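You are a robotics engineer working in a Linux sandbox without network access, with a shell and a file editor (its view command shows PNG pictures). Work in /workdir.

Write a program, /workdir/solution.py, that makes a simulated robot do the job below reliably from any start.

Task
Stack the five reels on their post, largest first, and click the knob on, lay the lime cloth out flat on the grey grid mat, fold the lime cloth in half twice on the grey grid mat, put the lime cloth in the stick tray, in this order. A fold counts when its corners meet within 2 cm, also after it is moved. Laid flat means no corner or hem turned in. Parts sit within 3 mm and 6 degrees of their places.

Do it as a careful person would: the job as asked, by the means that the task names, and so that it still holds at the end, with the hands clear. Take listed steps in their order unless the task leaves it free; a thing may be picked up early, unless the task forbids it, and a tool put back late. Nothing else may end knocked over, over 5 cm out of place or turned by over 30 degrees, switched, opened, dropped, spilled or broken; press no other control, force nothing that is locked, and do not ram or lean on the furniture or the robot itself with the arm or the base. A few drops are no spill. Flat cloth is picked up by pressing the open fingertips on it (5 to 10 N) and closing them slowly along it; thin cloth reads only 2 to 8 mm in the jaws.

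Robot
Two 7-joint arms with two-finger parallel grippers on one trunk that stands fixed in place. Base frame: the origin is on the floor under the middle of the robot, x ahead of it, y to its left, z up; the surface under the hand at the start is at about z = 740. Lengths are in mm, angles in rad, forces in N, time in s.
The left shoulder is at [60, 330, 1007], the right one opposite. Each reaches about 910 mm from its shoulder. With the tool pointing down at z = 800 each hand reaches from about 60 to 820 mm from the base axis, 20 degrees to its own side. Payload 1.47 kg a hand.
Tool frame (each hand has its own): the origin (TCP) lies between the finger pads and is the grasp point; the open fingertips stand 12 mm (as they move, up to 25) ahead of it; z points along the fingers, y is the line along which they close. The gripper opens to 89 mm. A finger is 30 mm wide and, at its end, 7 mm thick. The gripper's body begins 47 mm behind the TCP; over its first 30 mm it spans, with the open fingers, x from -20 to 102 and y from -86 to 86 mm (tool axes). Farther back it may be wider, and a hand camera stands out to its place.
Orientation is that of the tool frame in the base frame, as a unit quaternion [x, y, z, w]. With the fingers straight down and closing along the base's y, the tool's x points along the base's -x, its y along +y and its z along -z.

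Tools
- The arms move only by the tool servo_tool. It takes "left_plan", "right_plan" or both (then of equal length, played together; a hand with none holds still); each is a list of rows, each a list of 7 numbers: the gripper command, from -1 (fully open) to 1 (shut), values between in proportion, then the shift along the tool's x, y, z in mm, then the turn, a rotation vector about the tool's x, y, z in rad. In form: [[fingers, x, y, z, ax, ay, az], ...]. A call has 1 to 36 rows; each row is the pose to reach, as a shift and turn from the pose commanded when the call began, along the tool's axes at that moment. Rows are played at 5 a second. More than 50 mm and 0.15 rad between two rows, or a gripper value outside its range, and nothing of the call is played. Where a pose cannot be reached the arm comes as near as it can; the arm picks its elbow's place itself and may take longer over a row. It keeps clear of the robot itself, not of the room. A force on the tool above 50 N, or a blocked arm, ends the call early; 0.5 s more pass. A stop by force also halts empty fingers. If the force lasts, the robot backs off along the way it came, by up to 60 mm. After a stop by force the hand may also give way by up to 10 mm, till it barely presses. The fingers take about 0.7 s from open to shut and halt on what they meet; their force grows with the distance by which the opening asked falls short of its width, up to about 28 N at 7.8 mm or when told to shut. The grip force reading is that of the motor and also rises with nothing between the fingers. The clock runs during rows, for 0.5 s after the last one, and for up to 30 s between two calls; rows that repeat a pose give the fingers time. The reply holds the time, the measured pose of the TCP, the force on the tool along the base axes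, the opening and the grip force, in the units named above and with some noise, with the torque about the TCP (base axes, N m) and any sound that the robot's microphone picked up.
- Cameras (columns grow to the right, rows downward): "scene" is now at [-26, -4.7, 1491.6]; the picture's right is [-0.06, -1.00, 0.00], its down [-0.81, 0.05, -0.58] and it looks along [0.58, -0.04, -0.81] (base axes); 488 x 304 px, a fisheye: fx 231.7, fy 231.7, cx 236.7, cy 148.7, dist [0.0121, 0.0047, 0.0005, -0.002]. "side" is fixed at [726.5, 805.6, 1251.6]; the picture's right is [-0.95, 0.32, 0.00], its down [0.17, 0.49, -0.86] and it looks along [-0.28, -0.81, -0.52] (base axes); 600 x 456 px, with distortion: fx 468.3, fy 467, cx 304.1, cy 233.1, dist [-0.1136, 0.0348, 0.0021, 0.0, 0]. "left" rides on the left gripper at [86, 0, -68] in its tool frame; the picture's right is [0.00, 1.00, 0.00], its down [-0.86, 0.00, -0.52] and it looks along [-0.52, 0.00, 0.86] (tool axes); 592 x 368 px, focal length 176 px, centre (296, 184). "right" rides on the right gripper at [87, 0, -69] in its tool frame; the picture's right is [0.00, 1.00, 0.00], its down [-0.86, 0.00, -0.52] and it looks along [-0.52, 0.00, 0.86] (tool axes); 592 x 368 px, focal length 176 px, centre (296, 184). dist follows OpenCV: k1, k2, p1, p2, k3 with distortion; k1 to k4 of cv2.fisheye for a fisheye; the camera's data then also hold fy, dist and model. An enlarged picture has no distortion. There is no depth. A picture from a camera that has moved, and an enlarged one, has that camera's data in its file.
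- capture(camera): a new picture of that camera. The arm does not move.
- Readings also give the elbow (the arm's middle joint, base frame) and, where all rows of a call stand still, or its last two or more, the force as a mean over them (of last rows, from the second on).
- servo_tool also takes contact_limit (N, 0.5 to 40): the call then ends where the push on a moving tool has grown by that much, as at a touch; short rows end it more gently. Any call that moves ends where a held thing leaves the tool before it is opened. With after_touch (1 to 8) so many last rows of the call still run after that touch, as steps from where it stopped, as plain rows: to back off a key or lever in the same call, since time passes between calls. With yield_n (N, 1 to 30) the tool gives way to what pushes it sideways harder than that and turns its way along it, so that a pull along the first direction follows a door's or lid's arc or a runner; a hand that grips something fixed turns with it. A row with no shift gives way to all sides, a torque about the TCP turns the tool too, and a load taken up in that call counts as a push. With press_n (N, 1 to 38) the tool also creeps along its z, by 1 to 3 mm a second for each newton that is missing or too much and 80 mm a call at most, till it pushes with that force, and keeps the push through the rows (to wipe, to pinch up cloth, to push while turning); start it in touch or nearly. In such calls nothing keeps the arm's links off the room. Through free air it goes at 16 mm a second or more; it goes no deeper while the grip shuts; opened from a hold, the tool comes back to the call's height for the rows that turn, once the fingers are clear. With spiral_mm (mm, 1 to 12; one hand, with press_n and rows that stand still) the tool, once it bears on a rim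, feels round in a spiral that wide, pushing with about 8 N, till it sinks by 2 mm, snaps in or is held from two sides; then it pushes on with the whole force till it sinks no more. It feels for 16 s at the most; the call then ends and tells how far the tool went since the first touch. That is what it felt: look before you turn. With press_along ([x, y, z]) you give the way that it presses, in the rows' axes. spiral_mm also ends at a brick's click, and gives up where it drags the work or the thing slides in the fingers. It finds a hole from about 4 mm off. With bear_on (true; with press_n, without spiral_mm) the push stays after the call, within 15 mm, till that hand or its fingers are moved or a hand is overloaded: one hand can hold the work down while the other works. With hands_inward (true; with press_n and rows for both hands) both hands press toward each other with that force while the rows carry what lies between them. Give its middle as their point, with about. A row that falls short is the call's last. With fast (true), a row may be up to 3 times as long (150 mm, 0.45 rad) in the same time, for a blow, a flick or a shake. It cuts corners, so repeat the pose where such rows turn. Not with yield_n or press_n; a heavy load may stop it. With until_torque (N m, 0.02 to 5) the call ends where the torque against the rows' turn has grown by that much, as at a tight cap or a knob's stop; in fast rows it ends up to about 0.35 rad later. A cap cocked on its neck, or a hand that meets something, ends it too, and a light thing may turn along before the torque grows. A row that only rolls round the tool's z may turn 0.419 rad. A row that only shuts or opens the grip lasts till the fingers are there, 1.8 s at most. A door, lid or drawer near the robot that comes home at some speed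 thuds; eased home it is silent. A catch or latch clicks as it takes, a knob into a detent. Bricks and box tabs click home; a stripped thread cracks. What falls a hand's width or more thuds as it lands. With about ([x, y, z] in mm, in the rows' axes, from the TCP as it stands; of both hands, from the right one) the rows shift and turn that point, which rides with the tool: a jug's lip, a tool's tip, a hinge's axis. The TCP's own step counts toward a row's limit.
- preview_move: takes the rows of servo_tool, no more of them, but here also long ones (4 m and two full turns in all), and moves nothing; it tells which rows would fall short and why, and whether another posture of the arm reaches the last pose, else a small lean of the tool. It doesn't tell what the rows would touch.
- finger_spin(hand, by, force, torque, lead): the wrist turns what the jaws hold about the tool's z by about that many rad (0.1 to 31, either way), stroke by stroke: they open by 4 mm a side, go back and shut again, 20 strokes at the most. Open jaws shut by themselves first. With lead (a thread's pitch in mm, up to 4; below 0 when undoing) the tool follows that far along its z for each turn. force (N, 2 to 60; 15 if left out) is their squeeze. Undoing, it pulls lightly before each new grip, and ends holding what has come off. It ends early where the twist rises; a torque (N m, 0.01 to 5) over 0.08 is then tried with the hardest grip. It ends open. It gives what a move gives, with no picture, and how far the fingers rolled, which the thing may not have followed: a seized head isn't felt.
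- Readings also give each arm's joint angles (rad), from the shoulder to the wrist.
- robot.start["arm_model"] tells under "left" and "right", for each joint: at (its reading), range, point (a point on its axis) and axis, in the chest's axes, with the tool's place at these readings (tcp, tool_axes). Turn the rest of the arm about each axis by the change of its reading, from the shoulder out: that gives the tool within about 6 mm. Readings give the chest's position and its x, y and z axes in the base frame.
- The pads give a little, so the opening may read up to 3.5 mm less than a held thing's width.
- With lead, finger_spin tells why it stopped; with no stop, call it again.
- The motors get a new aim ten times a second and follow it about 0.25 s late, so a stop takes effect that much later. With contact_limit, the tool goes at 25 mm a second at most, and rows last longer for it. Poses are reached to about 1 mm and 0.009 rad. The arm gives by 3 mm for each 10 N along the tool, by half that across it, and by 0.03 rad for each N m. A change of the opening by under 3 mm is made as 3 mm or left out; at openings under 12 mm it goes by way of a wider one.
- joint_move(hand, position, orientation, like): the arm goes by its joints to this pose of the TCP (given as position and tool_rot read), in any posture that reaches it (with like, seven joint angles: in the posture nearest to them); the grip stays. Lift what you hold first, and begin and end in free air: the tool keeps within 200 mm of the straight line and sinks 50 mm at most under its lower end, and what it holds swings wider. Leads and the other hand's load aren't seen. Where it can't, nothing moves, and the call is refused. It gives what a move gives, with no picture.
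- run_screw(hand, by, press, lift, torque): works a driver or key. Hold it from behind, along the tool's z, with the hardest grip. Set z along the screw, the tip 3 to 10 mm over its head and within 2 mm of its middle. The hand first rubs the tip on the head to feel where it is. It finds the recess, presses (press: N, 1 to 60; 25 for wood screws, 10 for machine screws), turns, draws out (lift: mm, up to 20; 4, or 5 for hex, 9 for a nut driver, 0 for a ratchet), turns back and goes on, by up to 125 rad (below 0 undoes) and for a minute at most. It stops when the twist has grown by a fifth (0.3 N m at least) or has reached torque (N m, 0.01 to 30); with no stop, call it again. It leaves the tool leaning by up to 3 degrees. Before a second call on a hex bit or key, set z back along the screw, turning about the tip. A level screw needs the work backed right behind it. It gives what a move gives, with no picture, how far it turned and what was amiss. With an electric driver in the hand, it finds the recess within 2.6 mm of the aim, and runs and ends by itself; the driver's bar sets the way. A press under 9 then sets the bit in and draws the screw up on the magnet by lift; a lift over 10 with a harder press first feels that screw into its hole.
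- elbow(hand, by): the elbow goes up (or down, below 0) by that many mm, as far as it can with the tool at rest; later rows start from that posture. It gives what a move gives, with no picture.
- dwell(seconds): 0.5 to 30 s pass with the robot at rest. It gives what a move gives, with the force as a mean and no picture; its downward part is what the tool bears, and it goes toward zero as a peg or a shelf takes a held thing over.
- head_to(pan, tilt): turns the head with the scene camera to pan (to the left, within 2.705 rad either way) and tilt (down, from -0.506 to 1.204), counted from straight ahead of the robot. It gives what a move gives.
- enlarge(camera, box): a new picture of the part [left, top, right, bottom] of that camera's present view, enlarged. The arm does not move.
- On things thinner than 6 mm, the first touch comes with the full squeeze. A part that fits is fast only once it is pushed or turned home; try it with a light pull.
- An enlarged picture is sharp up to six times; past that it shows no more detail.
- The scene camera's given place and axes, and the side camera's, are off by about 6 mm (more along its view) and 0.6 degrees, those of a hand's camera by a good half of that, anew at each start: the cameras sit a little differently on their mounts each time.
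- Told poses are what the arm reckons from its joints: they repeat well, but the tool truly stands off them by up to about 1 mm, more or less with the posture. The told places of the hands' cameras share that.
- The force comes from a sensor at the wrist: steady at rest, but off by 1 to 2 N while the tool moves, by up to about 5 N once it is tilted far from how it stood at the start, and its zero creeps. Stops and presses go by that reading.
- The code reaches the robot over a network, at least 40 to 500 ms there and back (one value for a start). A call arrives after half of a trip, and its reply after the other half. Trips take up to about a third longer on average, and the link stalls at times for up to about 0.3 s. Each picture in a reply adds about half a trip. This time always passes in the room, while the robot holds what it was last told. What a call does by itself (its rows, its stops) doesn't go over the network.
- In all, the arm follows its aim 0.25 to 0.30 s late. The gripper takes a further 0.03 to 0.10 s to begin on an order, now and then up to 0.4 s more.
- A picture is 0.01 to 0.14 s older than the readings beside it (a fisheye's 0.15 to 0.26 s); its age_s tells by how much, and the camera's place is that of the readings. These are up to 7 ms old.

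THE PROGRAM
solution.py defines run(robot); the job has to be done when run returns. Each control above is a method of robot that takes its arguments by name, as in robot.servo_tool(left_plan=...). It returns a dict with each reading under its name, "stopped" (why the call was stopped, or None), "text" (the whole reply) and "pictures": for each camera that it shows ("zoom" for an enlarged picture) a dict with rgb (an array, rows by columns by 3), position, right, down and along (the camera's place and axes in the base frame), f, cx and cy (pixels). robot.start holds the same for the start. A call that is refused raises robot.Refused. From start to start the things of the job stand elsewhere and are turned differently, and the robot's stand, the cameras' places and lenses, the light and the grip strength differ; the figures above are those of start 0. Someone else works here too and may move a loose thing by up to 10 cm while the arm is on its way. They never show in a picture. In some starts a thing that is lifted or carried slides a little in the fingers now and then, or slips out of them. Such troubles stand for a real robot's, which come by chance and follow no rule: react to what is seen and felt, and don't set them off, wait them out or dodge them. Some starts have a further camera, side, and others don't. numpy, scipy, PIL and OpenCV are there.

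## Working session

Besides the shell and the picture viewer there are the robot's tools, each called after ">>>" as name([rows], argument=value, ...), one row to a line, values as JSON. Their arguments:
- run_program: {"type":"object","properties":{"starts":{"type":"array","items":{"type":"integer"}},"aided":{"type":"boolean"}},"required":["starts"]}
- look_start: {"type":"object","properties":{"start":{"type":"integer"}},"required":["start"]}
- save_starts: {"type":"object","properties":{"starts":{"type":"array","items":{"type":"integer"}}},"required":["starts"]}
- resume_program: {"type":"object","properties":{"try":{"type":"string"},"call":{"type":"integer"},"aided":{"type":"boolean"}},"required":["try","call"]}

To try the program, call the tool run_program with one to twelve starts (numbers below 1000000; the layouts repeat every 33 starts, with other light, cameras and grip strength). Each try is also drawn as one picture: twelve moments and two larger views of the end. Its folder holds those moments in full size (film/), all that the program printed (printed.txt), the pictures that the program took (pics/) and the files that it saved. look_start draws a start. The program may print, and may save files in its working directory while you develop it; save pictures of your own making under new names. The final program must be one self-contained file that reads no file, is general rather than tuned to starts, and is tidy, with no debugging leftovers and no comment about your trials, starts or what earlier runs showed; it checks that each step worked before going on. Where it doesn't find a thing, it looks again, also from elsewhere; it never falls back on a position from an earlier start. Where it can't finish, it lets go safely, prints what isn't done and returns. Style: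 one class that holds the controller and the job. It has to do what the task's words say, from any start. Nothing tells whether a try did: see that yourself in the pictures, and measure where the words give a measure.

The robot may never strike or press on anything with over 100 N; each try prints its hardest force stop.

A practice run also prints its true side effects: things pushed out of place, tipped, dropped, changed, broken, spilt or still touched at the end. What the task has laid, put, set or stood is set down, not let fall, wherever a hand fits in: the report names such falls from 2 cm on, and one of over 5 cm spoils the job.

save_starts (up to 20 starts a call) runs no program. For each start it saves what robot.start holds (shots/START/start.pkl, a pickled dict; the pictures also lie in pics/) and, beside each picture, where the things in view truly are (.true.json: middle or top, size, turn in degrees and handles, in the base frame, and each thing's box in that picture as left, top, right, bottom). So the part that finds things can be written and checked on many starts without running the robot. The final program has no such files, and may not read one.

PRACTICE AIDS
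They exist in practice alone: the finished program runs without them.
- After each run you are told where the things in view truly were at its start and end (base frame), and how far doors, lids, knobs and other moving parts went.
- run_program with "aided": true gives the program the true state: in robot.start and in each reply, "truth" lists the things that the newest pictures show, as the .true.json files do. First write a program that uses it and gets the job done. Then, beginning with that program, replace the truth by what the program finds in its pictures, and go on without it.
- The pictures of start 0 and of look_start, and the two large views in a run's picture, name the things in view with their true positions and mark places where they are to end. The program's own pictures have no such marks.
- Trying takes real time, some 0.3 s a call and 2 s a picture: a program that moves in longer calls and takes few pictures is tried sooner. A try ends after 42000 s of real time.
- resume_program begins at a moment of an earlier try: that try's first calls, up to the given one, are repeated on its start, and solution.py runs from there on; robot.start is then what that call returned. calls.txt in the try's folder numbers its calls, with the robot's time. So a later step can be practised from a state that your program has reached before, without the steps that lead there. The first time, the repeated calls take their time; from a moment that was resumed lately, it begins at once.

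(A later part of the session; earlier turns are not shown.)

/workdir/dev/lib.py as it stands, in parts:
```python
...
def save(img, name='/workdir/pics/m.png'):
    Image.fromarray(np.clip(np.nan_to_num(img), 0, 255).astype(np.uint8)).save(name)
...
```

>>> run_program(starts=[138,139,140,141,142,143,144,145,146,147,148,149])

```text
start 138: the program ran to its end; ended at 439 s after 263 calls; force stops 0; side effects: none; picture: runs/094_start138/film.png
truly, at the start (base frame, mm): ribbon post middle [398.0, -103.0, 794.0], turned -30.0 degrees; purple satin reel middle [788.0, -332.0, 748.0], turned 85.0 degrees; orange satin reel middle [409.0, 265.0, 748.0], turned -1.0 degrees; red satin reel middle [673.0, -346.0, 748.0], turned 72.0 degrees; teal satin reel middle [427.0, 341.0, 748.0], turned -60.0 degrees; pink satin reel middle [486.0, -306.0, 748.0], turned -3.0 degrees; post knob middle [426.0, -321.0, 750.0], turned 101.0 degrees; lime cloth middle [629.0, -31.0, 742.0], its own corners [[418.0, 36.0, 741.0], [558.0, -232.0, 743.0], [830.0, -97.0, 743.0], [689.0, 170.0, 742.0]], 100% lying open; grey grid mat top [635.0, -55.0, 742.0], turned 90.0 degrees; stick tray top [697.0, 289.0, 744.0], turned -91.0 degrees; stick tray middle [697.0, 289.0, 752.0], turned -91.0 degrees
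truly, at the end (base frame, mm): ribbon post middle [399.0, -102.0, 794.0], turned -29.0 degrees; purple satin reel middle [399.0, -102.0, 764.0], turned 139.0 degrees; orange satin reel middle [399.0, -103.0, 780.0], turned -27.0 degrees; red satin reel middle [399.0, -103.0, 796.0], turned 106.0 degrees; teal satin reel middle [399.0, -103.0, 812.0], turned -87.0 degrees; pink satin reel middle [399.0, -103.0, 828.0], turned 4.0 degrees; post knob middle [399.0, -102.0, 847.0], turned 106.0 degrees; lime cloth middle [690.0, 286.0, 748.0], its own corners [[763.0, 214.0, 748.0], [765.0, 216.0, 745.0], [765.0, 211.0, 746.0], [754.0, 217.0, 747.0]], 28% lying open; grey grid mat top [635.0, -55.0, 742.0], turned 90.0 degrees; stick tray top [697.0, 289.0, 744.0], turned -91.0 degrees; brown shipping carton right bottom flap middle [412.0, 785.0, 745.0], turned to -0.0 degrees (shut 90.0, open 0.0); red tape gun middle [466.0, 594.0, 769.0], turned 10.0 degrees; brown shipping carton back bottom flap middle [408.0, 820.0, 752.0], turned to 0.0 degrees (shut 90.0, open 0.0)
truly, parts that move: brown shipping carton right bottom flap turns from 90 (shut) to 0 (open) degrees: -0 at the start, -0 to -0 on the way, -0 at the end; brown shipping carton back bottom flap turns from 90 (shut) to 0 (open) degrees: 0 at the start, 0 to 0 on the way, 0 at the end; brown shipping carton right top flap turns from 90 (shut) to 0 (open) degrees: -0 at the start, -0 to -0 on the way, -0 at the end

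start 139: the program ran to its end; ended at 407 s after 264 calls; force stops 0; side effects: none; picture: runs/094_start139/film.png
truly, at the start (base frame, mm): ribbon post middle [380.0, 125.0, 794.0], turned 61.0 degrees; purple satin reel middle [544.0, -413.0, 748.0], turned -10.0 degrees; orange satin reel middle [396.0, 324.0, 748.0], turned 148.0 degrees; red satin reel middle [418.0, -192.0, 748.0], turned -58.0 degrees; teal satin reel middle [319.0, 295.0, 748.0], turned 52.0 degrees; pink satin reel middle [690.0, -274.0, 748.0], turned 98.0 degrees; post knob middle [479.0, -295.0, 750.0], turned -162.0 degrees; lime cloth middle [647.0, -50.0, 742.0], its own corners [[486.0, 103.0, 743.0], [495.0, -199.0, 743.0], [798.0, -197.0, 743.0], [790.0, 105.0, 745.0]], 100% lying open; grey grid mat top [635.0, -55.0, 742.0], turned 90.0 degrees; stick tray top [597.0, 295.0, 744.0], turned 93.0 degrees; stick tray middle [597.0, 295.0, 752.0], turned 93.0 degrees
truly, at the end (base frame, mm): ribbon post middle [380.0, 124.0, 794.0], turned 61.0 degrees; purple satin reel middle [381.0, 124.0, 764.0], turned 60.0 degrees; orange satin reel middle [381.0, 124.0, 780.0], turned 144.0 degrees; red satin reel middle [381.0, 124.0, 796.0], turned -11.0 degrees; teal satin reel middle [381.0, 124.0, 812.0], turned 47.0 degrees; pink satin reel middle [381.0, 124.0, 828.0], turned 154.0 degrees; post knob middle [380.0, 124.0, 847.0], turned -122.0 degrees; lime cloth middle [598.0, 291.0, 748.0], its own corners [[685.0, 235.0, 748.0], [681.0, 232.0, 745.0], [683.0, 228.0, 746.0], [676.0, 236.0, 747.0]], 28% lying open; grey grid mat top [635.0, -55.0, 742.0], turned 90.0 degrees; stick tray top [597.0, 295.0, 744.0], turned 93.0 degrees; brown shipping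 carton right bottom flap middle [412.0, 785.0, 745.0], turned to -0.0 degrees (shut 90.0, open 0.0); red tape gun middle [466.0, 594.0, 769.0], turned 10.0 degrees; brown shipping carton back bottom flap middle [408.0, 820.0, 752.0], turned to 0.0 degrees (shut 90.0, open 0.0)
truly, parts that move: brown shipping carton right bottom flap turns from 90 (shut) to 0 (open) degrees: -0 at the start, -0 to -0 on the way, -0 at the end; brown shipping carton back bottom flap turns from 90 (shut) to 0 (open) degrees: 0 at the start, 0 to 0 on the way, 0 at the end; brown shipping carton right top flap turns from 90 (shut) to 0 (open) degrees: -0 at the start, -0 to -0 on the way, -0 at the end; brown shipping carton back top flap turns from 90 (shut) to 0 (open) degrees: 0 at the start, 0 to 0 on the way, 0 at the end

start 140: the program ran to its end; ended at 500 s after 271 calls; force stops 0; side effects: none; picture: runs/094_start140/film.png
truly, at the start (base frame, mm): ribbon post middle [460.0, 185.0, 794.0], turned -73.0 degrees; purple satin reel middle [621.0, -325.0, 748.0], turned 4.0 degrees; orange satin reel middle [367.0, 30.0, 748.0], turned -27.0 degrees; red satin reel middle [489.0, -326.0, 748.0], turned -115.0 degrees; teal satin reel middle [468.0, 303.0, 748.0], turned 63.0 degrees; pink satin reel middle [399.0, -233.0, 748.0], turned -51.0 degrees; post knob middle [751.0, -301.0, 750.0], turned -149.0 degrees; lime cloth middle [650.0, -61.0, 742.0], its own corners [[507.0, 108.0, 743.0], [482.0, -193.0, 743.0], [784.0, -224.0, 743.0], [809.0, 78.0, 745.0]], 100% lying open; grey grid mat top [635.0, -55.0, 742.0], turned 90.0 degrees; stick tray top [675.0, 275.0, 744.0], turned -91.0 degrees; stick tray middle [675.0, 275.0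, 752.0], turned -91.0 degrees
truly, at the end (base frame, mm): ribbon post middle [461.0, 185.0, 794.0], turned -73.0 degrees; purple satin reel middle [461.0, 185.0, 764.0], turned 55.0 degrees; orange satin reel middle [462.0, 185.0, 780.0], turned -20.0 degrees; red satin reel middle [462.0, 186.0, 796.0], turned -75.0 degrees; teal satin reel middle [462.0, 186.0, 812.0], turned 70.0 degrees; pink satin reel middle [461.0, 186.0, 828.0], turned -11.0 degrees; post knob middle [461.0, 185.0, 847.0], turned -106.0 degrees; lime cloth middle [676.0, 270.0, 748.0], its own corners [[755.0, 203.0, 748.0], [750.0, 201.0, 745.0], [751.0, 197.0, 746.0], [745.0, 205.0, 747.0]], 27% lying open; grey grid mat top [635.0, -55.0, 742.0], turned 90.0 degrees; stick tray top [675.0, 275.0, 744.0], turned -91.0 degrees; brown shipping carton right bottom flap middle [412.0, 785.0, 745.0], turned to -0.0 degrees (shut 90.0, open 0.0); red tape gun middle [466.0, 594.0, 769.0], turned 10.0 degrees; brown shipping carton back bottom flap middle [408.0, 820.0, 752.0], turned to 0.0 degrees (shut 90.0, open 0.0)
truly, parts that move: brown shipping carton right bottom flap turns from 90 (shut) to 0 (open) degrees: -0 at the start, -0 to -0 on the way, -0 at the end; brown shipping carton back bottom flap turns from 90 (shut) to 0 (open) degrees: 0 at the start, 0 to 0 on the way, 0 at the end; brown shipping carton right top flap turns from 90 (shut) to 0 (open) degrees: -0 at the start, -0 to -0 on the way, -0 at the end

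start 141: the program ran to its end; ended at 526 s after 312 calls; force stops 0; side effects: none; picture: runs/094_start141/film.png
truly, at the start (base frame, mm): ribbon post middle [397.0, 255.0, 794.0], turned -34.0 degrees; purple satin reel middle [553.0, -371.0, 748.0], turned 69.0 degrees; orange satin reel middle [419.0, 4.0, 748.0], turned 179.0 degrees; red satin reel middle [310.0, -262.0, 748.0], turned -68.0 degrees; teal satin reel middle [595.0, 181.0, 748.0], turned -41.0 degrees; pink satin reel middle [894.0, -367.0, 748.0], turned 137.0 degrees; post knob middle [711.0, -328.0, 750.0], turned -4.0 degrees; lime cloth middle [724.0, -100.0, 742.0], its own corners [[547.0, 34.0, 743.0], [590.0, -266.0, 743.0], [891.0, -228.0, 741.0], [848.0, 71.0, 745.0]], 100% lying open; grey grid mat top [685.0, -105.0, 742.0], turned 90.0 degrees; stick tray top [765.0, 238.0, 744.0], turned -95.0 degrees; yellow painting t-shirt middle [640.0, -719.0, 765.0], its own corners (two of the hem, then the upper outer ends) [[630.0, -742.0, 741.0], [624.0, -719.0, 793.0], [590.0, -803.0, 741.0], [600.0, -623.0, 741.0]], the middle of its top edge [767.0, -780.0, 747.0], 21% lying open; stick tray middle [765.0, 238.0, 752.0], turned -95.0 degrees
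truly, at the end (base frame, mm): ribbon post middle [398.0, 254.0, 794.0], turned -34.0 degrees; purple satin reel middle [398.0, 255.0, 764.0], turned 155.0 degrees; orange satin reel middle [398.0, 255.0, 780.0], turned -166.0 degrees; red satin reel middle [398.0, 255.0, 796.0], turned -3.0 degrees; teal satin reel middle [398.0, 255.0, 812.0], turned 2.0 degrees; pink satin reel middle [398.0, 255.0, 828.0], turned -164.0 degrees; post knob middle [398.0, 254.0, 847.0], turned 36.0 degrees; lime cloth middle [767.0, 235.0, 747.0], its own corners [[842.0, 164.0, 748.0], [843.0, 167.0, 745.0], [845.0, 165.0, 746.0], [831.0, 166.0, 747.0]], 27% lying open; grey grid mat top [685.0, -105.0, 742.0], turned 90.0 degrees; stick tray top [765.0, 238.0, 744.0], turned -95.0 degrees; brown shipping carton right bottom flap middle [462.0, 735.0, 745.0], turned to -0.0 degrees (shut 90.0, open 0.0); brown shipping carton back bottom flap middle [458.0, 770.0, 752.0], turned to 0.0 degrees (shut 90.0, open 0.0)
truly, parts that move: brown shipping carton right bottom flap turns from 90 (shut) to 0 (open) degrees: -0 at the start, -0 to -0 on the way, -0 at the end; brown shipping carton back bottom flap turns from 90 (shut) to 0 (open) degrees: 0 at the start, 0 to 0 on the way, 0 at the end; brown shipping carton right top flap turns from 90 (shut) to 0 (open) degrees: -0 at the start, -0 to -0 on the way, -0 at the end

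start 142: the program ran to its end; ended at 595 s after 472 calls; force stops 0; side effects: none; picture: runs/094_start142/film.png
truly, at the start (base frame, mm): ribbon post middle [490.0, 196.0, 794.0], turned -90.0 degrees; purple satin reel middle [881.0, -187.0, 748.0], turned -14.0 degrees; orange satin reel middle [434.0, 331.0, 748.0], turned 137.0 degrees; red satin reel middle [532.0, -321.0, 748.0], turned -98.0 degrees; teal satin reel middle [381.0, 236.0, 748.0], turned -52.0 degrees; pink satin reel middle [328.0, -296.0, 748.0], turned 3.0 degrees; post knob middle [612.0, -310.0, 750.0], turned 136.0 degrees; lime cloth middle [673.0, -8.0, 742.0], its own corners [[465.0, 67.0, 743.0], [594.0, -199.0, 743.0], [870.0, -81.0, 741.0], [741.0, 178.0, 762.0]], 100% lying open; grey grid mat top [635.0, -55.0, 742.0], turned 90.0 degrees; stick tray top [695.0, 291.0, 744.0], turned -86.0 degrees
truly, at the end (base frame, mm): ribbon post middle [490.0, 197.0, 794.0], turned -90.0 degrees; purple satin reel middle [491.0, 197.0, 764.0], turned 22.0 degrees; orange satin reel middle [491.0, 197.0, 780.0], turned 128.0 degrees; red satin reel middle [491.0, 197.0, 796.0], turned -47.0 degrees; teal satin reel middle [491.0, 197.0, 812.0], turned -57.0 degrees; pink satin reel middle [491.0, 197.0, 828.0], turned 38.0 degrees; post knob middle [490.0, 197.0, 848.0], turned -176.0 degrees; lime cloth middle [673.0, -8.0, 742.0], its own corners [[465.0, 67.0, 743.0], [594.0, -199.0, 743.0], [870.0, -81.0, 741.0], [741.0, 178.0, 762.0]], 100% lying open; grey grid mat top [635.0, -55.0, 742.0], turned 90.0 degrees; stick tray top [695.0, 291.0, 744.0], turned -86.0 degrees; brown shipping carton right bottom flap middle [412.0, 785.0, 745.0],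 turned to -0.0 degrees (shut 90.0, open 0.0); red tape gun middle [466.0, 594.0, 769.0], turned 10.0 degrees; brown shipping carton back bottom flap middle [408.0, 820.0, 752.0], turned to 0.0 degrees (shut 90.0, open 0.0)
truly, parts that move: brown shipping carton right bottom flap turns from 90 (shut) to 0 (open) degrees: -0 at the start, -0 to -0 on the way, -0 at the end; brown shipping carton back bottom flap turns from 90 (shut) to 0 (open) degrees: 0 at the start, 0 to 0 on the way, 0 at the end
Stopped: the knob could not be grasped. Not done: put the knob on the post, click the knob home, lay the cloth out flat, fold it twice, put it in the tray.

start 143: the program ran to its end; ended at 432 s after 266 calls; force stops 0; side effects: none; picture: runs/094_start143/film.png
truly, at the start (base frame, mm): ribbon post middle [400.0, -76.0, 794.0], turned -130.0 degrees; purple satin reel middle [562.0, -356.0, 748.0], turned -89.0 degrees; orange satin reel middle [384.0, 322.0, 748.0], turned -166.0 degrees; red satin reel middle [415.0, -263.0, 748.0], turned 116.0 degrees; teal satin reel middle [472.0, 186.0, 748.0], turned -130.0 degrees; pink satin reel middle [523.0, -429.0, 748.0], turned 137.0 degrees; post knob middle [574.0, -419.0, 750.0], turned -97.0 degrees; lime cloth middle [633.0, -75.0, 742.0], its own corners [[457.0, 61.0, 743.0], [497.0, -239.0, 743.0], [799.0, -205.0, 743.0], [759.0, 94.0, 745.0]], 100% lying open; grey grid mat top [635.0, -55.0, 742.0], turned 90.0 degrees; stick tray top [666.0, 280.0, 744.0], turned -87.0 degrees; stick tray middle [666.0, 280.0, 752.0], turned -87.0 degrees
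truly, at the end (base frame, mm): ribbon post middle [400.0, -77.0, 794.0], turned -130.0 degrees; purple satin reel middle [400.0, -77.0, 764.0], turned -3.0 degrees; orange satin reel middle [400.0, -77.0, 780.0], turned 170.0 degrees; red satin reel middle [400.0, -77.0, 796.0], turned 126.0 degrees; teal satin reel middle [400.0, -77.0, 812.0], turned -140.0 degrees; pink satin reel middle [400.0, -77.0, 828.0], turned 159.0 degrees; post knob middle [400.0, -77.0, 847.0], turned -43.0 degrees; lime cloth middle [663.0, 275.0, 747.0], its own corners [[748.0, 206.0, 747.0], [738.0, 210.0, 745.0], [737.0, 208.0, 745.0], [735.0, 204.0, 746.0]], 27% lying open; grey grid mat top [635.0, -55.0, 742.0], turned 90.0 degrees; stick tray top [666.0, 280.0, 744.0], turned -87.0 degrees; brown shipping carton right bottom flap middle [412.0, 785.0, 745.0], turned to -0.0 degrees (shut 90.0, open 0.0); red tape gun middle [466.0, 594.0, 769.0], turned 10.0 degrees; brown shipping carton back bottom flap middle [408.0, 820.0, 752.0], turned to 0.0 degrees (shut 90.0, open 0.0)
truly, parts that move: brown shipping carton right bottom flap turns from 90 (shut) to 0 (open) degrees: -0 at the start, -0 to -0 on the way, -0 at the end; brown shipping carton back bottom flap turns from 90 (shut) to 0 (open) degrees: 0 at the start, 0 to 0 on the way, 0 at the end; brown shipping carton right top flap turns from 90 (shut) to 0 (open) degrees: -0 at the start, -0 to -0 on the way, -0 at the end; brown shipping carton right wall turns from 90 (shut) to 0 (open) degrees: 2 at the start, 2 to 2 on the way, 2 at the end

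start 144: the program ran to its end; ended at 422 s after 266 calls; force stops 0; side effects: none; picture: runs/094_start144/film.png
truly, at the start (base frame, mm): ribbon post middle [369.0, 263.0, 794.0], turned -114.0 degrees; purple satin reel middle [910.0, -260.0, 748.0], turned 47.0 degrees; orange satin reel middle [368.0, 34.0, 748.0], turned 105.0 degrees; red satin reel middle [574.0, -345.0, 748.0], turned 5.0 degrees; teal satin reel middle [465.0, 340.0, 748.0], turned 55.0 degrees; pink satin reel middle [588.0, -447.0, 748.0], turned -36.0 degrees; post knob middle [501.0, -344.0, 750.0], turned 179.0 degrees; lime cloth middle [661.0, -49.0, 742.0], its own corners [[448.0, 12.0, 743.0], [596.0, -252.0, 742.0], [862.0, -109.0, 741.0], [716.0, 154.0, 745.0]], 100% lying open; grey grid mat top [635.0, -55.0, 742.0], turned 90.0 degrees; stick tray top [674.0, 273.0, 744.0], turned -92.0 degrees; stick tray middle [674.0, 273.0, 752.0], turned -92.0 degrees; red tape gun middle [466.0, 594.0, 769.0], turned 10.0 degrees; shipping label middle [702.0, 575.0, 815.0], turned -90.0 degrees
truly, at the end (base frame, mm): ribbon post middle [369.0, 263.0, 794.0], turned -113.0 degrees; purple satin reel middle [370.0, 263.0, 764.0], turned 111.0 degrees; orange satin reel middle [370.0, 263.0, 780.0], turned 113.0 degrees; red satin reel middle [370.0, 263.0, 796.0], turned 67.0 degrees; teal satin reel middle [370.0, 263.0, 812.0], turned 41.0 degrees; pink satin reel middle [370.0, 263.0, 828.0], turned 41.0 degrees; post knob middle [369.0, 263.0, 847.0], turned -83.0 degrees; lime cloth middle [668.0, 269.0, 747.0], its own corners [[736.0, 192.0, 748.0], [739.0, 194.0, 745.0], [738.0, 193.0, 746.0], [725.0, 194.0, 747.0]], 27% lying open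; grey grid mat top [635.0, -55.0, 742.0], turned 90.0 degrees; stick tray top [674.0, 273.0, 744.0], turned -92.0 degrees; brown shipping carton right bottom flap middle [412.0, 785.0, 745.0], turned to -0.0 degrees (shut 90.0, open 0.0); red tape gun middle [466.0, 594.0, 769.0], turned 10.0 degrees; brown shipping carton back bottom flap middle [408.0, 820.0, 752.0], turned to 0.0 degrees (shut 90.0, open 0.0)
truly, parts that move: brown shipping carton right bottom flap turns from 90 (shut) to 0 (open) degrees: -0 at the start, -0 to -0 on the way, -0 at the end; brown shipping carton back bottom flap turns from 90 (shut) to 0 (open) degrees: 0 at the start, 0 to 0 on the way, 0 at the end; brown shipping carton right top flap turns from 90 (shut) to 0 (open) degrees: -0 at the start, -0 to -0 on the way, -0 at the end

start 145: the program ran to its end; ended at 935 s after 452 calls; force stops 0; side effects: none; picture: runs/094_start145/film.png
truly, at the start (base frame, mm): ribbon post middle [399.0, -134.0, 794.0], turned -28.0 degrees; purple satin reel middle [419.0, -249.0, 748.0], turned -174.0 degrees; orange satin reel middle [417.0, 132.0, 748.0], turned -85.0 degrees; red satin reel middle [515.0, -453.0, 748.0], turned 55.0 degrees; teal satin reel middle [464.0, 47.0, 748.0], turned -145.0 degrees; pink satin reel middle [789.0, -433.0, 748.0], turned -119.0 degrees; post knob middle [406.0, -320.0, 750.0], turned -99.0 degrees; lime cloth middle [667.0, -174.0, 742.0], its own corners [[491.0, -39.0, 743.0], [532.0, -339.0, 743.0], [833.0, -303.0, 743.0], [792.0, -4.0, 745.0]], 100% lying open; grey grid mat top [685.0, -155.0, 742.0], turned 90.0 degrees; stick tray top [713.0, 173.0, 744.0], turned -92.0 degrees; stick tray middle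 [713.0, 173.0, 752.0], turned -92.0 degrees
truly, at the end (base frame, mm): ribbon post middle [399.0, -133.0, 794.0], turned -29.0 degrees; purple satin reel middle [399.0, -132.0, 764.0], turned 160.0 degrees; orange satin reel middle [399.0, -133.0, 780.0], turned -95.0 degrees; red satin reel middle [399.0, -133.0, 796.0], turned 120.0 degrees; teal satin reel middle [399.0, -133.0, 812.0], turned -138.0 degrees; pink satin reel middle [399.0, -133.0, 828.0], turned -53.0 degrees; post knob middle [399.0, -133.0, 847.0], turned -86.0 degrees; lime cloth middle [722.0, -72.0, 745.0], its own corners [[745.0, -215.0, 745.0], [793.0, -24.0, 743.0], [793.0, -53.0, 743.0], [763.0, -228.0, 743.0]], 45% lying open; grey grid mat top [685.0, -155.0, 742.0], turned 90.0 degrees; stick tray top [713.0, 173.0, 744.0], turned -92.0 degrees; brown shipping carton back bottom flap middle [458.0, 720.0, 752.0], turned to 0.0 degrees (shut 90.0, open 0.0); brown shipping carton right bottom flap middle [462.0, 685.0, 745.0], turned to -0.0 degrees (shut 90.0, open 0.0)
truly, parts that move: brown shipping carton back bottom flap turns from 90 (shut) to 0 (open) degrees: 0 at the start, 0 to 0 on the way, 0 at the end; brown shipping carton right bottom flap turns from 90 (shut) to 0 (open) degrees: -0 at the start, -0 to -0 on the way, -0 at the end
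Stopped: the cloth does not come to lie flat. Not done: fold it twice, put it in the tray.

start 146: the program ran to its end; ended at 495 s after 301 calls; force stops 0; side effects: none; picture: runs/094_start146/film.png
truly, at the start (base frame, mm): ribbon post middle [432.0, -61.0, 794.0], turned 46.0 degrees; purple satin reel middle [720.0, -356.0, 748.0], turned 94.0 degrees; orange satin reel middle [491.0, 296.0, 748.0], turned 160.0 degrees; red satin reel middle [445.0, -195.0, 748.0], turned 22.0 degrees; teal satin reel middle [407.0, 168.0, 748.0], turned -23.0 degrees; pink satin reel middle [396.0, -300.0, 748.0], turned -150.0 degrees; post knob middle [638.0, -350.0, 750.0], turned -24.0 degrees; lime cloth middle [672.0, -57.0, 754.0], its own corners [[574.0, 27.0, 743.0], [590.0, -185.0, 743.0], [780.0, -125.0, 743.0], [717.0, 66.0, 743.0]], 45% lying open; grey grid mat top [685.0, -55.0, 742.0], turned 90.0 degrees; stick tray top [715.0, 250.0, 745.0], turned -80.0 degrees; stick tray middle [715.0, 250.0, 753.0], turned -80.0 degrees
truly, at the end (base frame, mm): ribbon post middle [434.0, -61.0, 794.0], turned 46.0 degrees; purple satin reel middle [433.0, -62.0, 764.0], turned 151.0 degrees; orange satin reel middle [434.0, -62.0, 780.0], turned 138.0 degrees; red satin reel middle [434.0, -62.0, 796.0], turned 32.0 degrees; teal satin reel middle [434.0, -62.0, 812.0], turned -46.0 degrees; pink satin reel middle [433.0, -62.0, 828.0], turned -137.0 degrees; post knob middle [434.0, -61.0, 847.0], turned 42.0 degrees; lime cloth middle [715.0, 240.0, 749.0], its own corners [[804.0, 187.0, 749.0], [800.0, 190.0, 746.0], [802.0, 188.0, 747.0], [794.0, 181.0, 748.0]], 27% lying open; grey grid mat top [685.0, -55.0, 742.0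], turned 90.0 degrees; stick tray top [715.0, 250.0, 745.0], turned -80.0 degrees; brown shipping carton right bottom flap middle [462.0, 785.0, 745.0], turned to -0.0 degrees (shut 90.0, open 0.0); brown shipping carton back bottom flap middle [458.0, 820.0, 752.0], turned to 0.0 degrees (shut 90.0, open 0.0)
truly, parts that move: brown shipping carton right bottom flap turns from 90 (shut) to 0 (open) degrees: -0 at the start, -0 to -0 on the way, -0 at the end; brown shipping carton back bottom flap turns from 90 (shut) to 0 (open) degrees: 0 at the start, 0 to 0 on the way, 0 at the end; brown shipping carton right top flap turns from 90 (shut) to 0 (open) degrees: -0 at the start, -0 to -0 on the way, -0 at the end

start 147: the program ran to its end; ended at 417 s after 268 calls; force stops 0; side effects: none; picture: runs/094_start147/film.png
truly, at the start (base frame, mm): ribbon post middle [496.0, 49.0, 794.0], turned -133.0 degrees; purple satin reel middle [361.0, -335.0, 748.0], turned -99.0 degrees; orange satin reel middle [366.0, 72.0, 748.0], turned -93.0 degrees; red satin reel middle [579.0, -579.0, 748.0], turned -5.0 degrees; teal satin reel middle [358.0, -22.0, 748.0], turned 149.0 degrees; pink satin reel middle [446.0, -433.0, 748.0], turned 108.0 degrees; post knob middle [632.0, -435.0, 750.0], turned 136.0 degrees; lime cloth middle [601.0, -227.0, 742.0], its own corners [[391.0, -159.0, 741.0], [529.0, -428.0, 741.0], [801.0, -294.0, 743.0], [663.0, -26.0, 745.0]], 100% lying open; grey grid mat top [635.0, -205.0, 742.0], turned 90.0 degrees; stick tray top [732.0, 137.0, 744.0], turned -91.0 degrees; stick tray middle [732.0, 137.0, 752.0], turned -91.0 degrees; red tape gun middle [466.0, 444.0, 769.0], turned 10.0 degrees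; shipping label middle [702.0, 425.0, 815.0], turned -90.0 degrees
truly, at the end (base frame, mm): ribbon post middle [497.0, 47.0, 794.0], turned -132.0 degrees; purple satin reel middle [497.0, 47.0, 764.0], turned -71.0 degrees; orange satin reel middle [497.0, 47.0, 780.0], turned -110.0 degrees; red satin reel middle [497.0, 46.0, 796.0], turned 69.0 degrees; teal satin reel middle [497.0, 46.0, 812.0], turned 163.0 degrees; pink satin reel middle [496.0, 46.0, 828.0], turned 93.0 degrees; post knob middle [497.0, 47.0, 847.0], turned 154.0 degrees; lime cloth middle [723.0, 134.0, 748.0], its own corners [[790.0, 56.0, 748.0], [796.0, 61.0, 745.0], [796.0, 58.0, 746.0], [781.0, 59.0, 747.0]], 26% lying open; grey grid mat top [635.0, -205.0, 742.0], turned 90.0 degrees; stick tray top [732.0, 137.0, 744.0], turned -91.0 degrees; brown shipping carton back bottom flap middle [408.0, 670.0, 752.0], turned to 0.0 degrees (shut 90.0, open 0.0); brown shipping carton right bottom flap middle [412.0, 635.0, 745.0], turned to -0.0 degrees (shut 90.0, open 0.0); brown shipping carton back wall middle [502.0, 670.0, 752.0], turned to 178.0 degrees (shut 90.0, open 0.0); brown shipping carton front bottom flap middle [408.0, 840.0, 742.0], turned to 0.0 degrees (shut 90.0, open 0.0)
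truly, parts that move: brown shipping carton back bottom flap turns from 90 (shut) to 0 (open) degrees: 0 at the start, 0 to 0 on the way, 0 at the end; brown shipping carton right bottom flap turns from 90 (shut) to 0 (open) degrees: -0 at the start, -0 to -0 on the way, -0 at the end; brown shipping carton back wall turns from 90 (shut) to 0 (open) degrees: 178 at the start, 178 to 178 on the way, 178 at the end; brown shipping carton front bottom flap turns from 90 (shut) to 0 (open) degrees: 0 at the start, 0 to 0 on the way, 0 at the end; brown shipping carton left bottom flap turns from 90 (shut) to 0 (open) degrees: 0 at the start, 0 to 0 on the way, 0 at the end; brown shipping carton right wall turns from 90 (shut) to 0 (open) degrees: 2 at the start, 2 to 2 on the way, 2 at the end; brown shipping carton right top flap turns from 90 (shut) to 0 (open) degrees: -0 at the start, -0 to -0 on the way, -0 at the end

start 148: the program ran to its end; ended at 413 s after 268 calls; force stops 0; side effects: none; picture: runs/094_start148/film.png
truly, at the start (base frame, mm): ribbon post middle [441.0, 197.0, 794.0], turned 55.0 degrees; purple satin reel middle [856.0, -390.0, 748.0], turned -75.0 degrees; orange satin reel middle [402.0, 66.0, 748.0], turned -162.0 degrees; red satin reel middle [355.0, -183.0, 748.0], turned 61.0 degrees; teal satin reel middle [544.0, 325.0, 748.0], turned -123.0 degrees; pink satin reel middle [520.0, -343.0, 748.0], turned -98.0 degrees; post knob middle [662.0, -358.0, 750.0], turned -53.0 degrees; lime cloth middle [739.0, -88.0, 742.0], its own corners [[566.0, 51.0, 743.0], [600.0, -249.0, 743.0], [902.0, -221.0, 741.0], [868.0, 79.0, 745.0]], 100% lying open; grey grid mat top [685.0, -105.0, 742.0], turned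 90.0 degrees; stick tray top [766.0, 254.0, 744.0], turned -89.0 degrees
truly, at the end (base frame, mm): ribbon post middle [442.0, 197.0, 794.0], turned 55.0 degrees; purple satin reel middle [442.0, 197.0, 764.0], turned -21.0 degrees; orange satin reel middle [442.0, 197.0, 780.0], turned -153.0 degrees; red satin reel middle [442.0, 197.0, 796.0], turned 122.0 degrees; teal satin reel middle [442.0, 198.0, 812.0], turned -123.0 degrees; pink satin reel middle [441.0, 197.0, 828.0], turned -45.0 degrees; post knob middle [442.0, 197.0, 847.0], turned 24.0 degrees; lime cloth middle [765.0, 250.0, 748.0], its own corners [[846.0, 186.0, 748.0], [847.0, 189.0, 745.0], [848.0, 187.0, 746.0], [836.0, 187.0, 747.0]], 27% lying open; grey grid mat top [685.0, -105.0, 742.0], turned 90.0 degrees; stick tray top [766.0, 254.0, 744.0], turned -89.0 degrees; brown shipping carton right bottom flap middle [462.0, 735.0, 745.0], turned to -0.0 degrees (shut 90.0, open 0.0); brown shipping carton back bottom flap middle [458.0, 770.0, 752.0], turned to 0.0 degrees (shut 90.0, open 0.0)
truly, parts that move: brown shipping carton right bottom flap turns from 90 (shut) to 0 (open) degrees: -0 at the start, -0 to -0 on the way, -0 at the end; brown shipping carton back bottom flap turns from 90 (shut) to 0 (open) degrees: 0 at the start, 0 to 0 on the way, 0 at the end; brown shipping carton right top flap turns from 90 (shut) to 0 (open) degrees: -0 at the start, -0 to -0 on the way, -0 at the end; brown shipping carton back top flap turns from 90 (shut) to 0 (open) degrees: 0 at the start, 0 to 0 on the way, 0 at the end

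start 149: the program ran to its end; ended at 426 s after 263 calls; force stops 0; side effects: none; picture: runs/094_start149/film.png
truly, at the start (base frame, mm): ribbon post middle [361.0, -120.0, 794.0], turned 106.0 degrees; purple satin reel middle [393.0, -262.0, 748.0], turned -172.0 degrees; orange satin reel middle [491.0, 93.0, 748.0], turned 95.0 degrees; red satin reel middle [664.0, -470.0, 748.0], turned -99.0 degrees; teal satin reel middle [390.0, 224.0, 748.0], turned 98.0 degrees; pink satin reel middle [461.0, -257.0, 748.0], turned 70.0 degrees; post knob middle [433.0, -359.0, 750.0], turned 24.0 degrees; lime cloth middle [677.0, -177.0, 742.0], its own corners [[498.0, -45.0, 743.0], [545.0, -344.0, 743.0], [846.0, -303.0, 743.0], [799.0, -5.0, 745.0]], 100% lying open; grey grid mat top [685.0, -205.0, 742.0], turned 90.0 degrees; stick tray top [738.0, 141.0, 744.0], turned -85.0 degrees; stick tray middle [738.0, 141.0, 752.0], turned -85.0 degrees; red tape gun middle [516.0, 444.0, 769.0], turned 10.0 degrees
truly, at the end (base frame, mm): ribbon post middle [362.0, -119.0, 794.0], turned 102.0 degrees; purple satin reel middle [362.0, -119.0, 764.0], turned 172.0 degrees; orange satin reel middle [362.0, -118.0, 780.0], turned 101.0 degrees; red satin reel middle [362.0, -118.0, 796.0], turned -33.0 degrees; teal satin reel middle [362.0, -118.0, 812.0], turned 89.0 degrees; pink satin reel middle [362.0, -118.0, 828.0], turned 69.0 degrees; post knob middle [362.0, -119.0, 847.0], turned 13.0 degrees; lime cloth middle [736.0, 131.0, 747.0], its own corners [[825.0, 69.0, 747.0], [817.0, 73.0, 745.0], [817.0, 72.0, 746.0], [811.0, 66.0, 746.0]], 27% lying open; grey grid mat top [685.0, -205.0, 742.0], turned 90.0 degrees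; stick tray top [738.0, 141.0, 744.0], turned -85.0 degrees; brown shipping carton back bottom flap middle [458.0, 670.0, 752.0], turned to 0.0 degrees (shut 90.0, open 0.0); brown shipping carton right bottom flap middle [462.0, 635.0, 745.0], turned to -0.0 degrees (shut 90.0, open 0.0)
truly, parts that move: brown shipping carton back bottom flap turns from 90 (shut) to 0 (open) degrees: 0 at the start, 0 to 0 on the way, 0 at the end; brown shipping carton right bottom flap turns from 90 (shut) to 0 (open) degrees: -0 at the start, -0 to -0 on the way, -0 at the end; brown shipping carton right top flap turns from 90 (shut) to 0 (open) degrees: -0 at the start, -0 to -0 on the way, -0 at the end; brown shipping carton back top flap turns from 90 (shut) to 0 (open) degrees: 0 at the start, 0 to 0 on the way, 0 at the end
```

```bash
cd /workdir; cat dev/seq.py; ls runs/094_start142/pics | grep png | tr '\n' ' '; echo; sed -n 150,215p runs/094_start142/calls.txt | tr '\n' ';'; echo; ls runs/094_start145/pics | grep png | tr '\n' ' ' | tail -c 700
```

```text
import sys; sys.path.insert(0,'/workdir/dev')
from packs import *
def seq(run,mat,skip=0,n=15):
    T=[]
    for f in sorted(glob.glob('/workdir/runs/%s/pics/*_zoom.png'%run),key=lambda f:int(f.split("/")[-1].split("_")[0]))[-n:][:15]:
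        col,_=top_view([load(f)],vec(*mat,744),250,.5); im=np.nan_to_num(col[::-1,::-1]); m=lime(im); g=np.median(im[m],0)[1] if m.any() else 150
        im=np.ascontiguousarray(np.clip((im-g*.3)*(200/g/.7),0,255).astype(np.uint8)); cv2.putText(im,f.split('/')[-1][:3],(2,14),0,.5,(255,0,0),2); T.append(im)
    while len(T)%5: T.append(T[0]*0)
    Image.fromarray(np.vstack([np.hstack(T[i:i+5]) for i in range(0,len(T),5)])).save('/workdir/pics/m.png')
seq(sys.argv[1],(float(sys.argv[2])+20,float(sys.argv[3])),n=int(sys.argv[4]))
000_left.png 000_right.png 000_scene.png 000_side.png 001_left.png 002_right.png 008_scene.png 009_zoom.png 010_zoom.png 011_zoom.png 012_zoom.png 013_zoom.png 014_zoom.png 019_zoom.png 022_zoom.png 024_zoom.png 027_zoom.png 029_zoom.png 032_zoom.png 038_zoom.png 041_zoom.png 043_zoom.png 045_zoom.png 048_zoom.png 051_zoom.png 053_zoom.png 057_zoom.png 064_zoom.png 065_zoom.png 074_zoom.png 075_zoom.png 076_zoom.png 084_zoom.png 090_zoom.png 091_zoom.png 100_zoom.png 101_zoom.png 102_zoom.png 111_zoom.png 117_zoom.png 118_zoom.png 126_zoom.png 127_zoom.png 128_zoom.png 136_zoom.png 142_zoom.png 143_zoom.png 151_zoom.png 152_zoom.png 153_zoom.png 161_zoom.png 168_zoom.png 169_zoom.png 177_zoom.png 178_zoom.png 179_zoom.png 186_zoom.png 193_zoom.png 194_zoom.png 202_zoom.png 203_zoom.png 204_zoom.png 212_zoom.png 217_scene.png 218_zoom.png 219_zoom.png 220_zoom.png 221_zoom.png 222_zoom.png 223_zoom.png 227_zoom.png 228_zoom.png 234_scene.png 235_zoom.png 236_zoom.png 237_zoom.png 238_zoom.png 239_zoom.png 240_zoom.png 242_zoom.png 244_zoom.png 246_zoom.png 248_zoom.png 252_zoom.png 254_zoom.png 258_scene.png 259_zoom.png 260_zoom.png 261_zoom.png 262_zoom.png 263_zoom.png 264_zoom.png 268_zoom.png 269_zoom.png 275_scene.png 276_zoom.png 277_zoom.png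 278_zoom.png 279_zoom.png 280_zoom.png 281_zoom.png 283_zoom.png 285_zoom.png 287_zoom.png 289_zoom.png 293_zoom.png 295_zoom.png 299_scene.png 300_zoom.png 301_zoom.png 302_zoom.png 303_zoom.png 304_zoom.png 305_zoom.png 309_zoom.png 310_zoom.png 315_scene.png 316_zoom.png 317_zoom.png 318_zoom.png 319_zoom.png 320_zoom.png 321_zoom.png 323_zoom.png 325_zoom.png 327_zoom.png 329_zoom.png 332_zoom.png 335_zoom.png 339_scene.png 340_zoom.png 341_zoom.png 342_zoom.png 343_zoom.png 344_zoom.png 345_zoom.png 349_zoom.png 350_zoom.png 355_scene.png 356_zoom.png 357_zoom.png 358_zoom.png 359_zoom.png 360_zoom.png 361_zoom.png 363_zoom.png 365_zoom.png 367_zoom.png 369_zoom.png 372_zoom.png 375_zoom.png 379_scene.png 380_zoom.png 381_zoom.png 382_zoom.png 383_zoom.png 384_zoom.png 385_zoom.png 389_zoom.png 390_zoom.png 395_scene.png 396_zoom.png 397_zoom.png 398_zoom.png 399_zoom.png 400_zoom.png 401_zoom.png 403_zoom.png 405_zoom.png 407_zoom.png 409_zoom.png 412_zoom.png 414_zoom.png 419_scene.png 420_zoom.png 421_zoom.png 422_zoom.png 423_zoom.png 424_zoom.png 425_zoom.png 429_zoom.png 430_zoom.png 435_scene.png 436_zoom.png 437_zoom.png 438_zoom.png 439_zoom.png 440_zoom.png 441_zoom.png 443_zoom.png 445_zoom.png 447_zoom.png 449_zoom.png 452_zoom.png 454_zoom.png 459_scene.png 460_zoom.png 461_zoom.png 462_zoom.png 463_zoom.png 464_zoom.png 465_zoom.png 469_zoom.png 470_zoom.png 475_scene.png 476_zoom.png 477_zoom.png 478_zoom.png 479_zoom.png 480_zoom.png 481_zoom.png 483_zoom.png 485_zoom.png 487_zoom.png 489_zoom.png 492_zoom.png 494_zoom.png 498_scene.png 499_zoom.png 500_zoom.png 501_zoom.png 502_zoom.png 503_zoom.png 504_zoom.png 508_zoom.png 509_zoom.png 
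150 215.6 s enlarge;151 215.7 s enlarge;152 217.4 s servo_tool;153 219.6 s servo_tool;154 220.8 s servo_tool;155 222.5 s servo_tool;156 223.5 s servo_tool;157 224.7 s servo_tool;158 224.8 s enlarge;159 226.4 s servo_tool;160 228.8 s joint_move;161 229.8 s servo_tool;162 232.2 s joint_move;163 233.8 s servo_tool;164 233.8 s enlarge;165 234.1 s enlarge;166 235.9 s servo_tool;167 237.9 s servo_tool;168 238.9 s servo_tool;169 241.0 s servo_tool;170 243.5 s joint_move;171 245.5 s servo_tool;172 245.6 s enlarge;173 245.8 s enlarge;174 245.9 s enlarge;175 247.8 s servo_tool;176 250.1 s servo_tool;177 251.1 s servo_tool;178 253.0 s servo_tool;179 254.1 s servo_tool;180 255.2 s servo_tool;181 255.3 s enlarge;182 256.6 s servo_tool;183 259.7 s joint_move;184 260.7 s head_to;185 261.8 s dwell;186 261.9 s capture;187 262.0 s enlarge;188 262.1 s enlarge;189 262.2 s enlarge;190 262.3 s enlarge;191 262.4 s enlarge;192 262.6 s enlarge;193 265.4 s servo_tool;194 269.0 s joint_move;195 270.6 s servo_tool;196 270.7 s enlarge;197 270.9 s enlarge;198 273.7 s servo_tool;199 277.3 s joint_move;200 278.4 s head_to;201 279.4 s dwell;202 279.5 s capture;203 279.6 s enlarge;204 279.7 s enlarge;205 279.9 s enlarge;206 280.0 s enlarge;207 280.1 s enlarge;208 280.2 s enlarge;209 283.9 s joint_move;210 283.9 s enlarge;211 287.1 s joint_move;212 287.1 s enlarge;213 290.3 s joint_move;214 290.4 s enlarge;215 293.6 s joint_move;
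zoom.png 131_zoom.png 132_zoom.png 140_zoom.png 146_zoom.png 147_zoom.png 155_zoom.png 156_zoom.png 157_zoom.png 165_zoom.png 171_zoom.png 172_zoom.png 180_zoom.png 181_zoom.png 182_zoom.png 190_zoom.png 197_zoom.png 198_zoom.png 206_zoom.png 207_zoom.png 208_zoom.png 215_zoom.png 233_scene.png 234_zoom.png 235_zoom.png 236_zoom.png 237_zoom.png 238_zoom.png 239_zoom.png 242_zoom.png 260_zoom.png 266_zoom.png 267_zoom.png 289_zoom.png 294_scene.png 295_zoom.png 296_zoom.png 297_zoom.png 298_zoom.png 299_zoom.png 300_zoom.png 303_zoom.png 320_zoom.png 338_zoom.png 355_zoom.png 372_zoom.png 389_zoom.png 391_zoom.png 408_zoom.png 425_zoom.png 442_zoom.png 459_zoom.png 475_zoom.png 492_zoom.png 
```

```bash
cd /workdir; python3 - <<'E'
from PIL import Image
import numpy as np
d='runs/094_start142/pics/'
T=[np.array(Image.open(d+'%d_zoom.png'%n).convert('RGB').resize((330,330))) for n in (203,204,212)]
import glob
print([Image.open(d+'%d_zoom.png'%n).size for n in (203,204,212)])
Image.fromarray(np.hstack(T)).save('pics/m2.png')
E
python3 dev/seq.py 094_start145 685 -155 23
```

```text
[(592, 368), (592, 368), (592, 368)]
```

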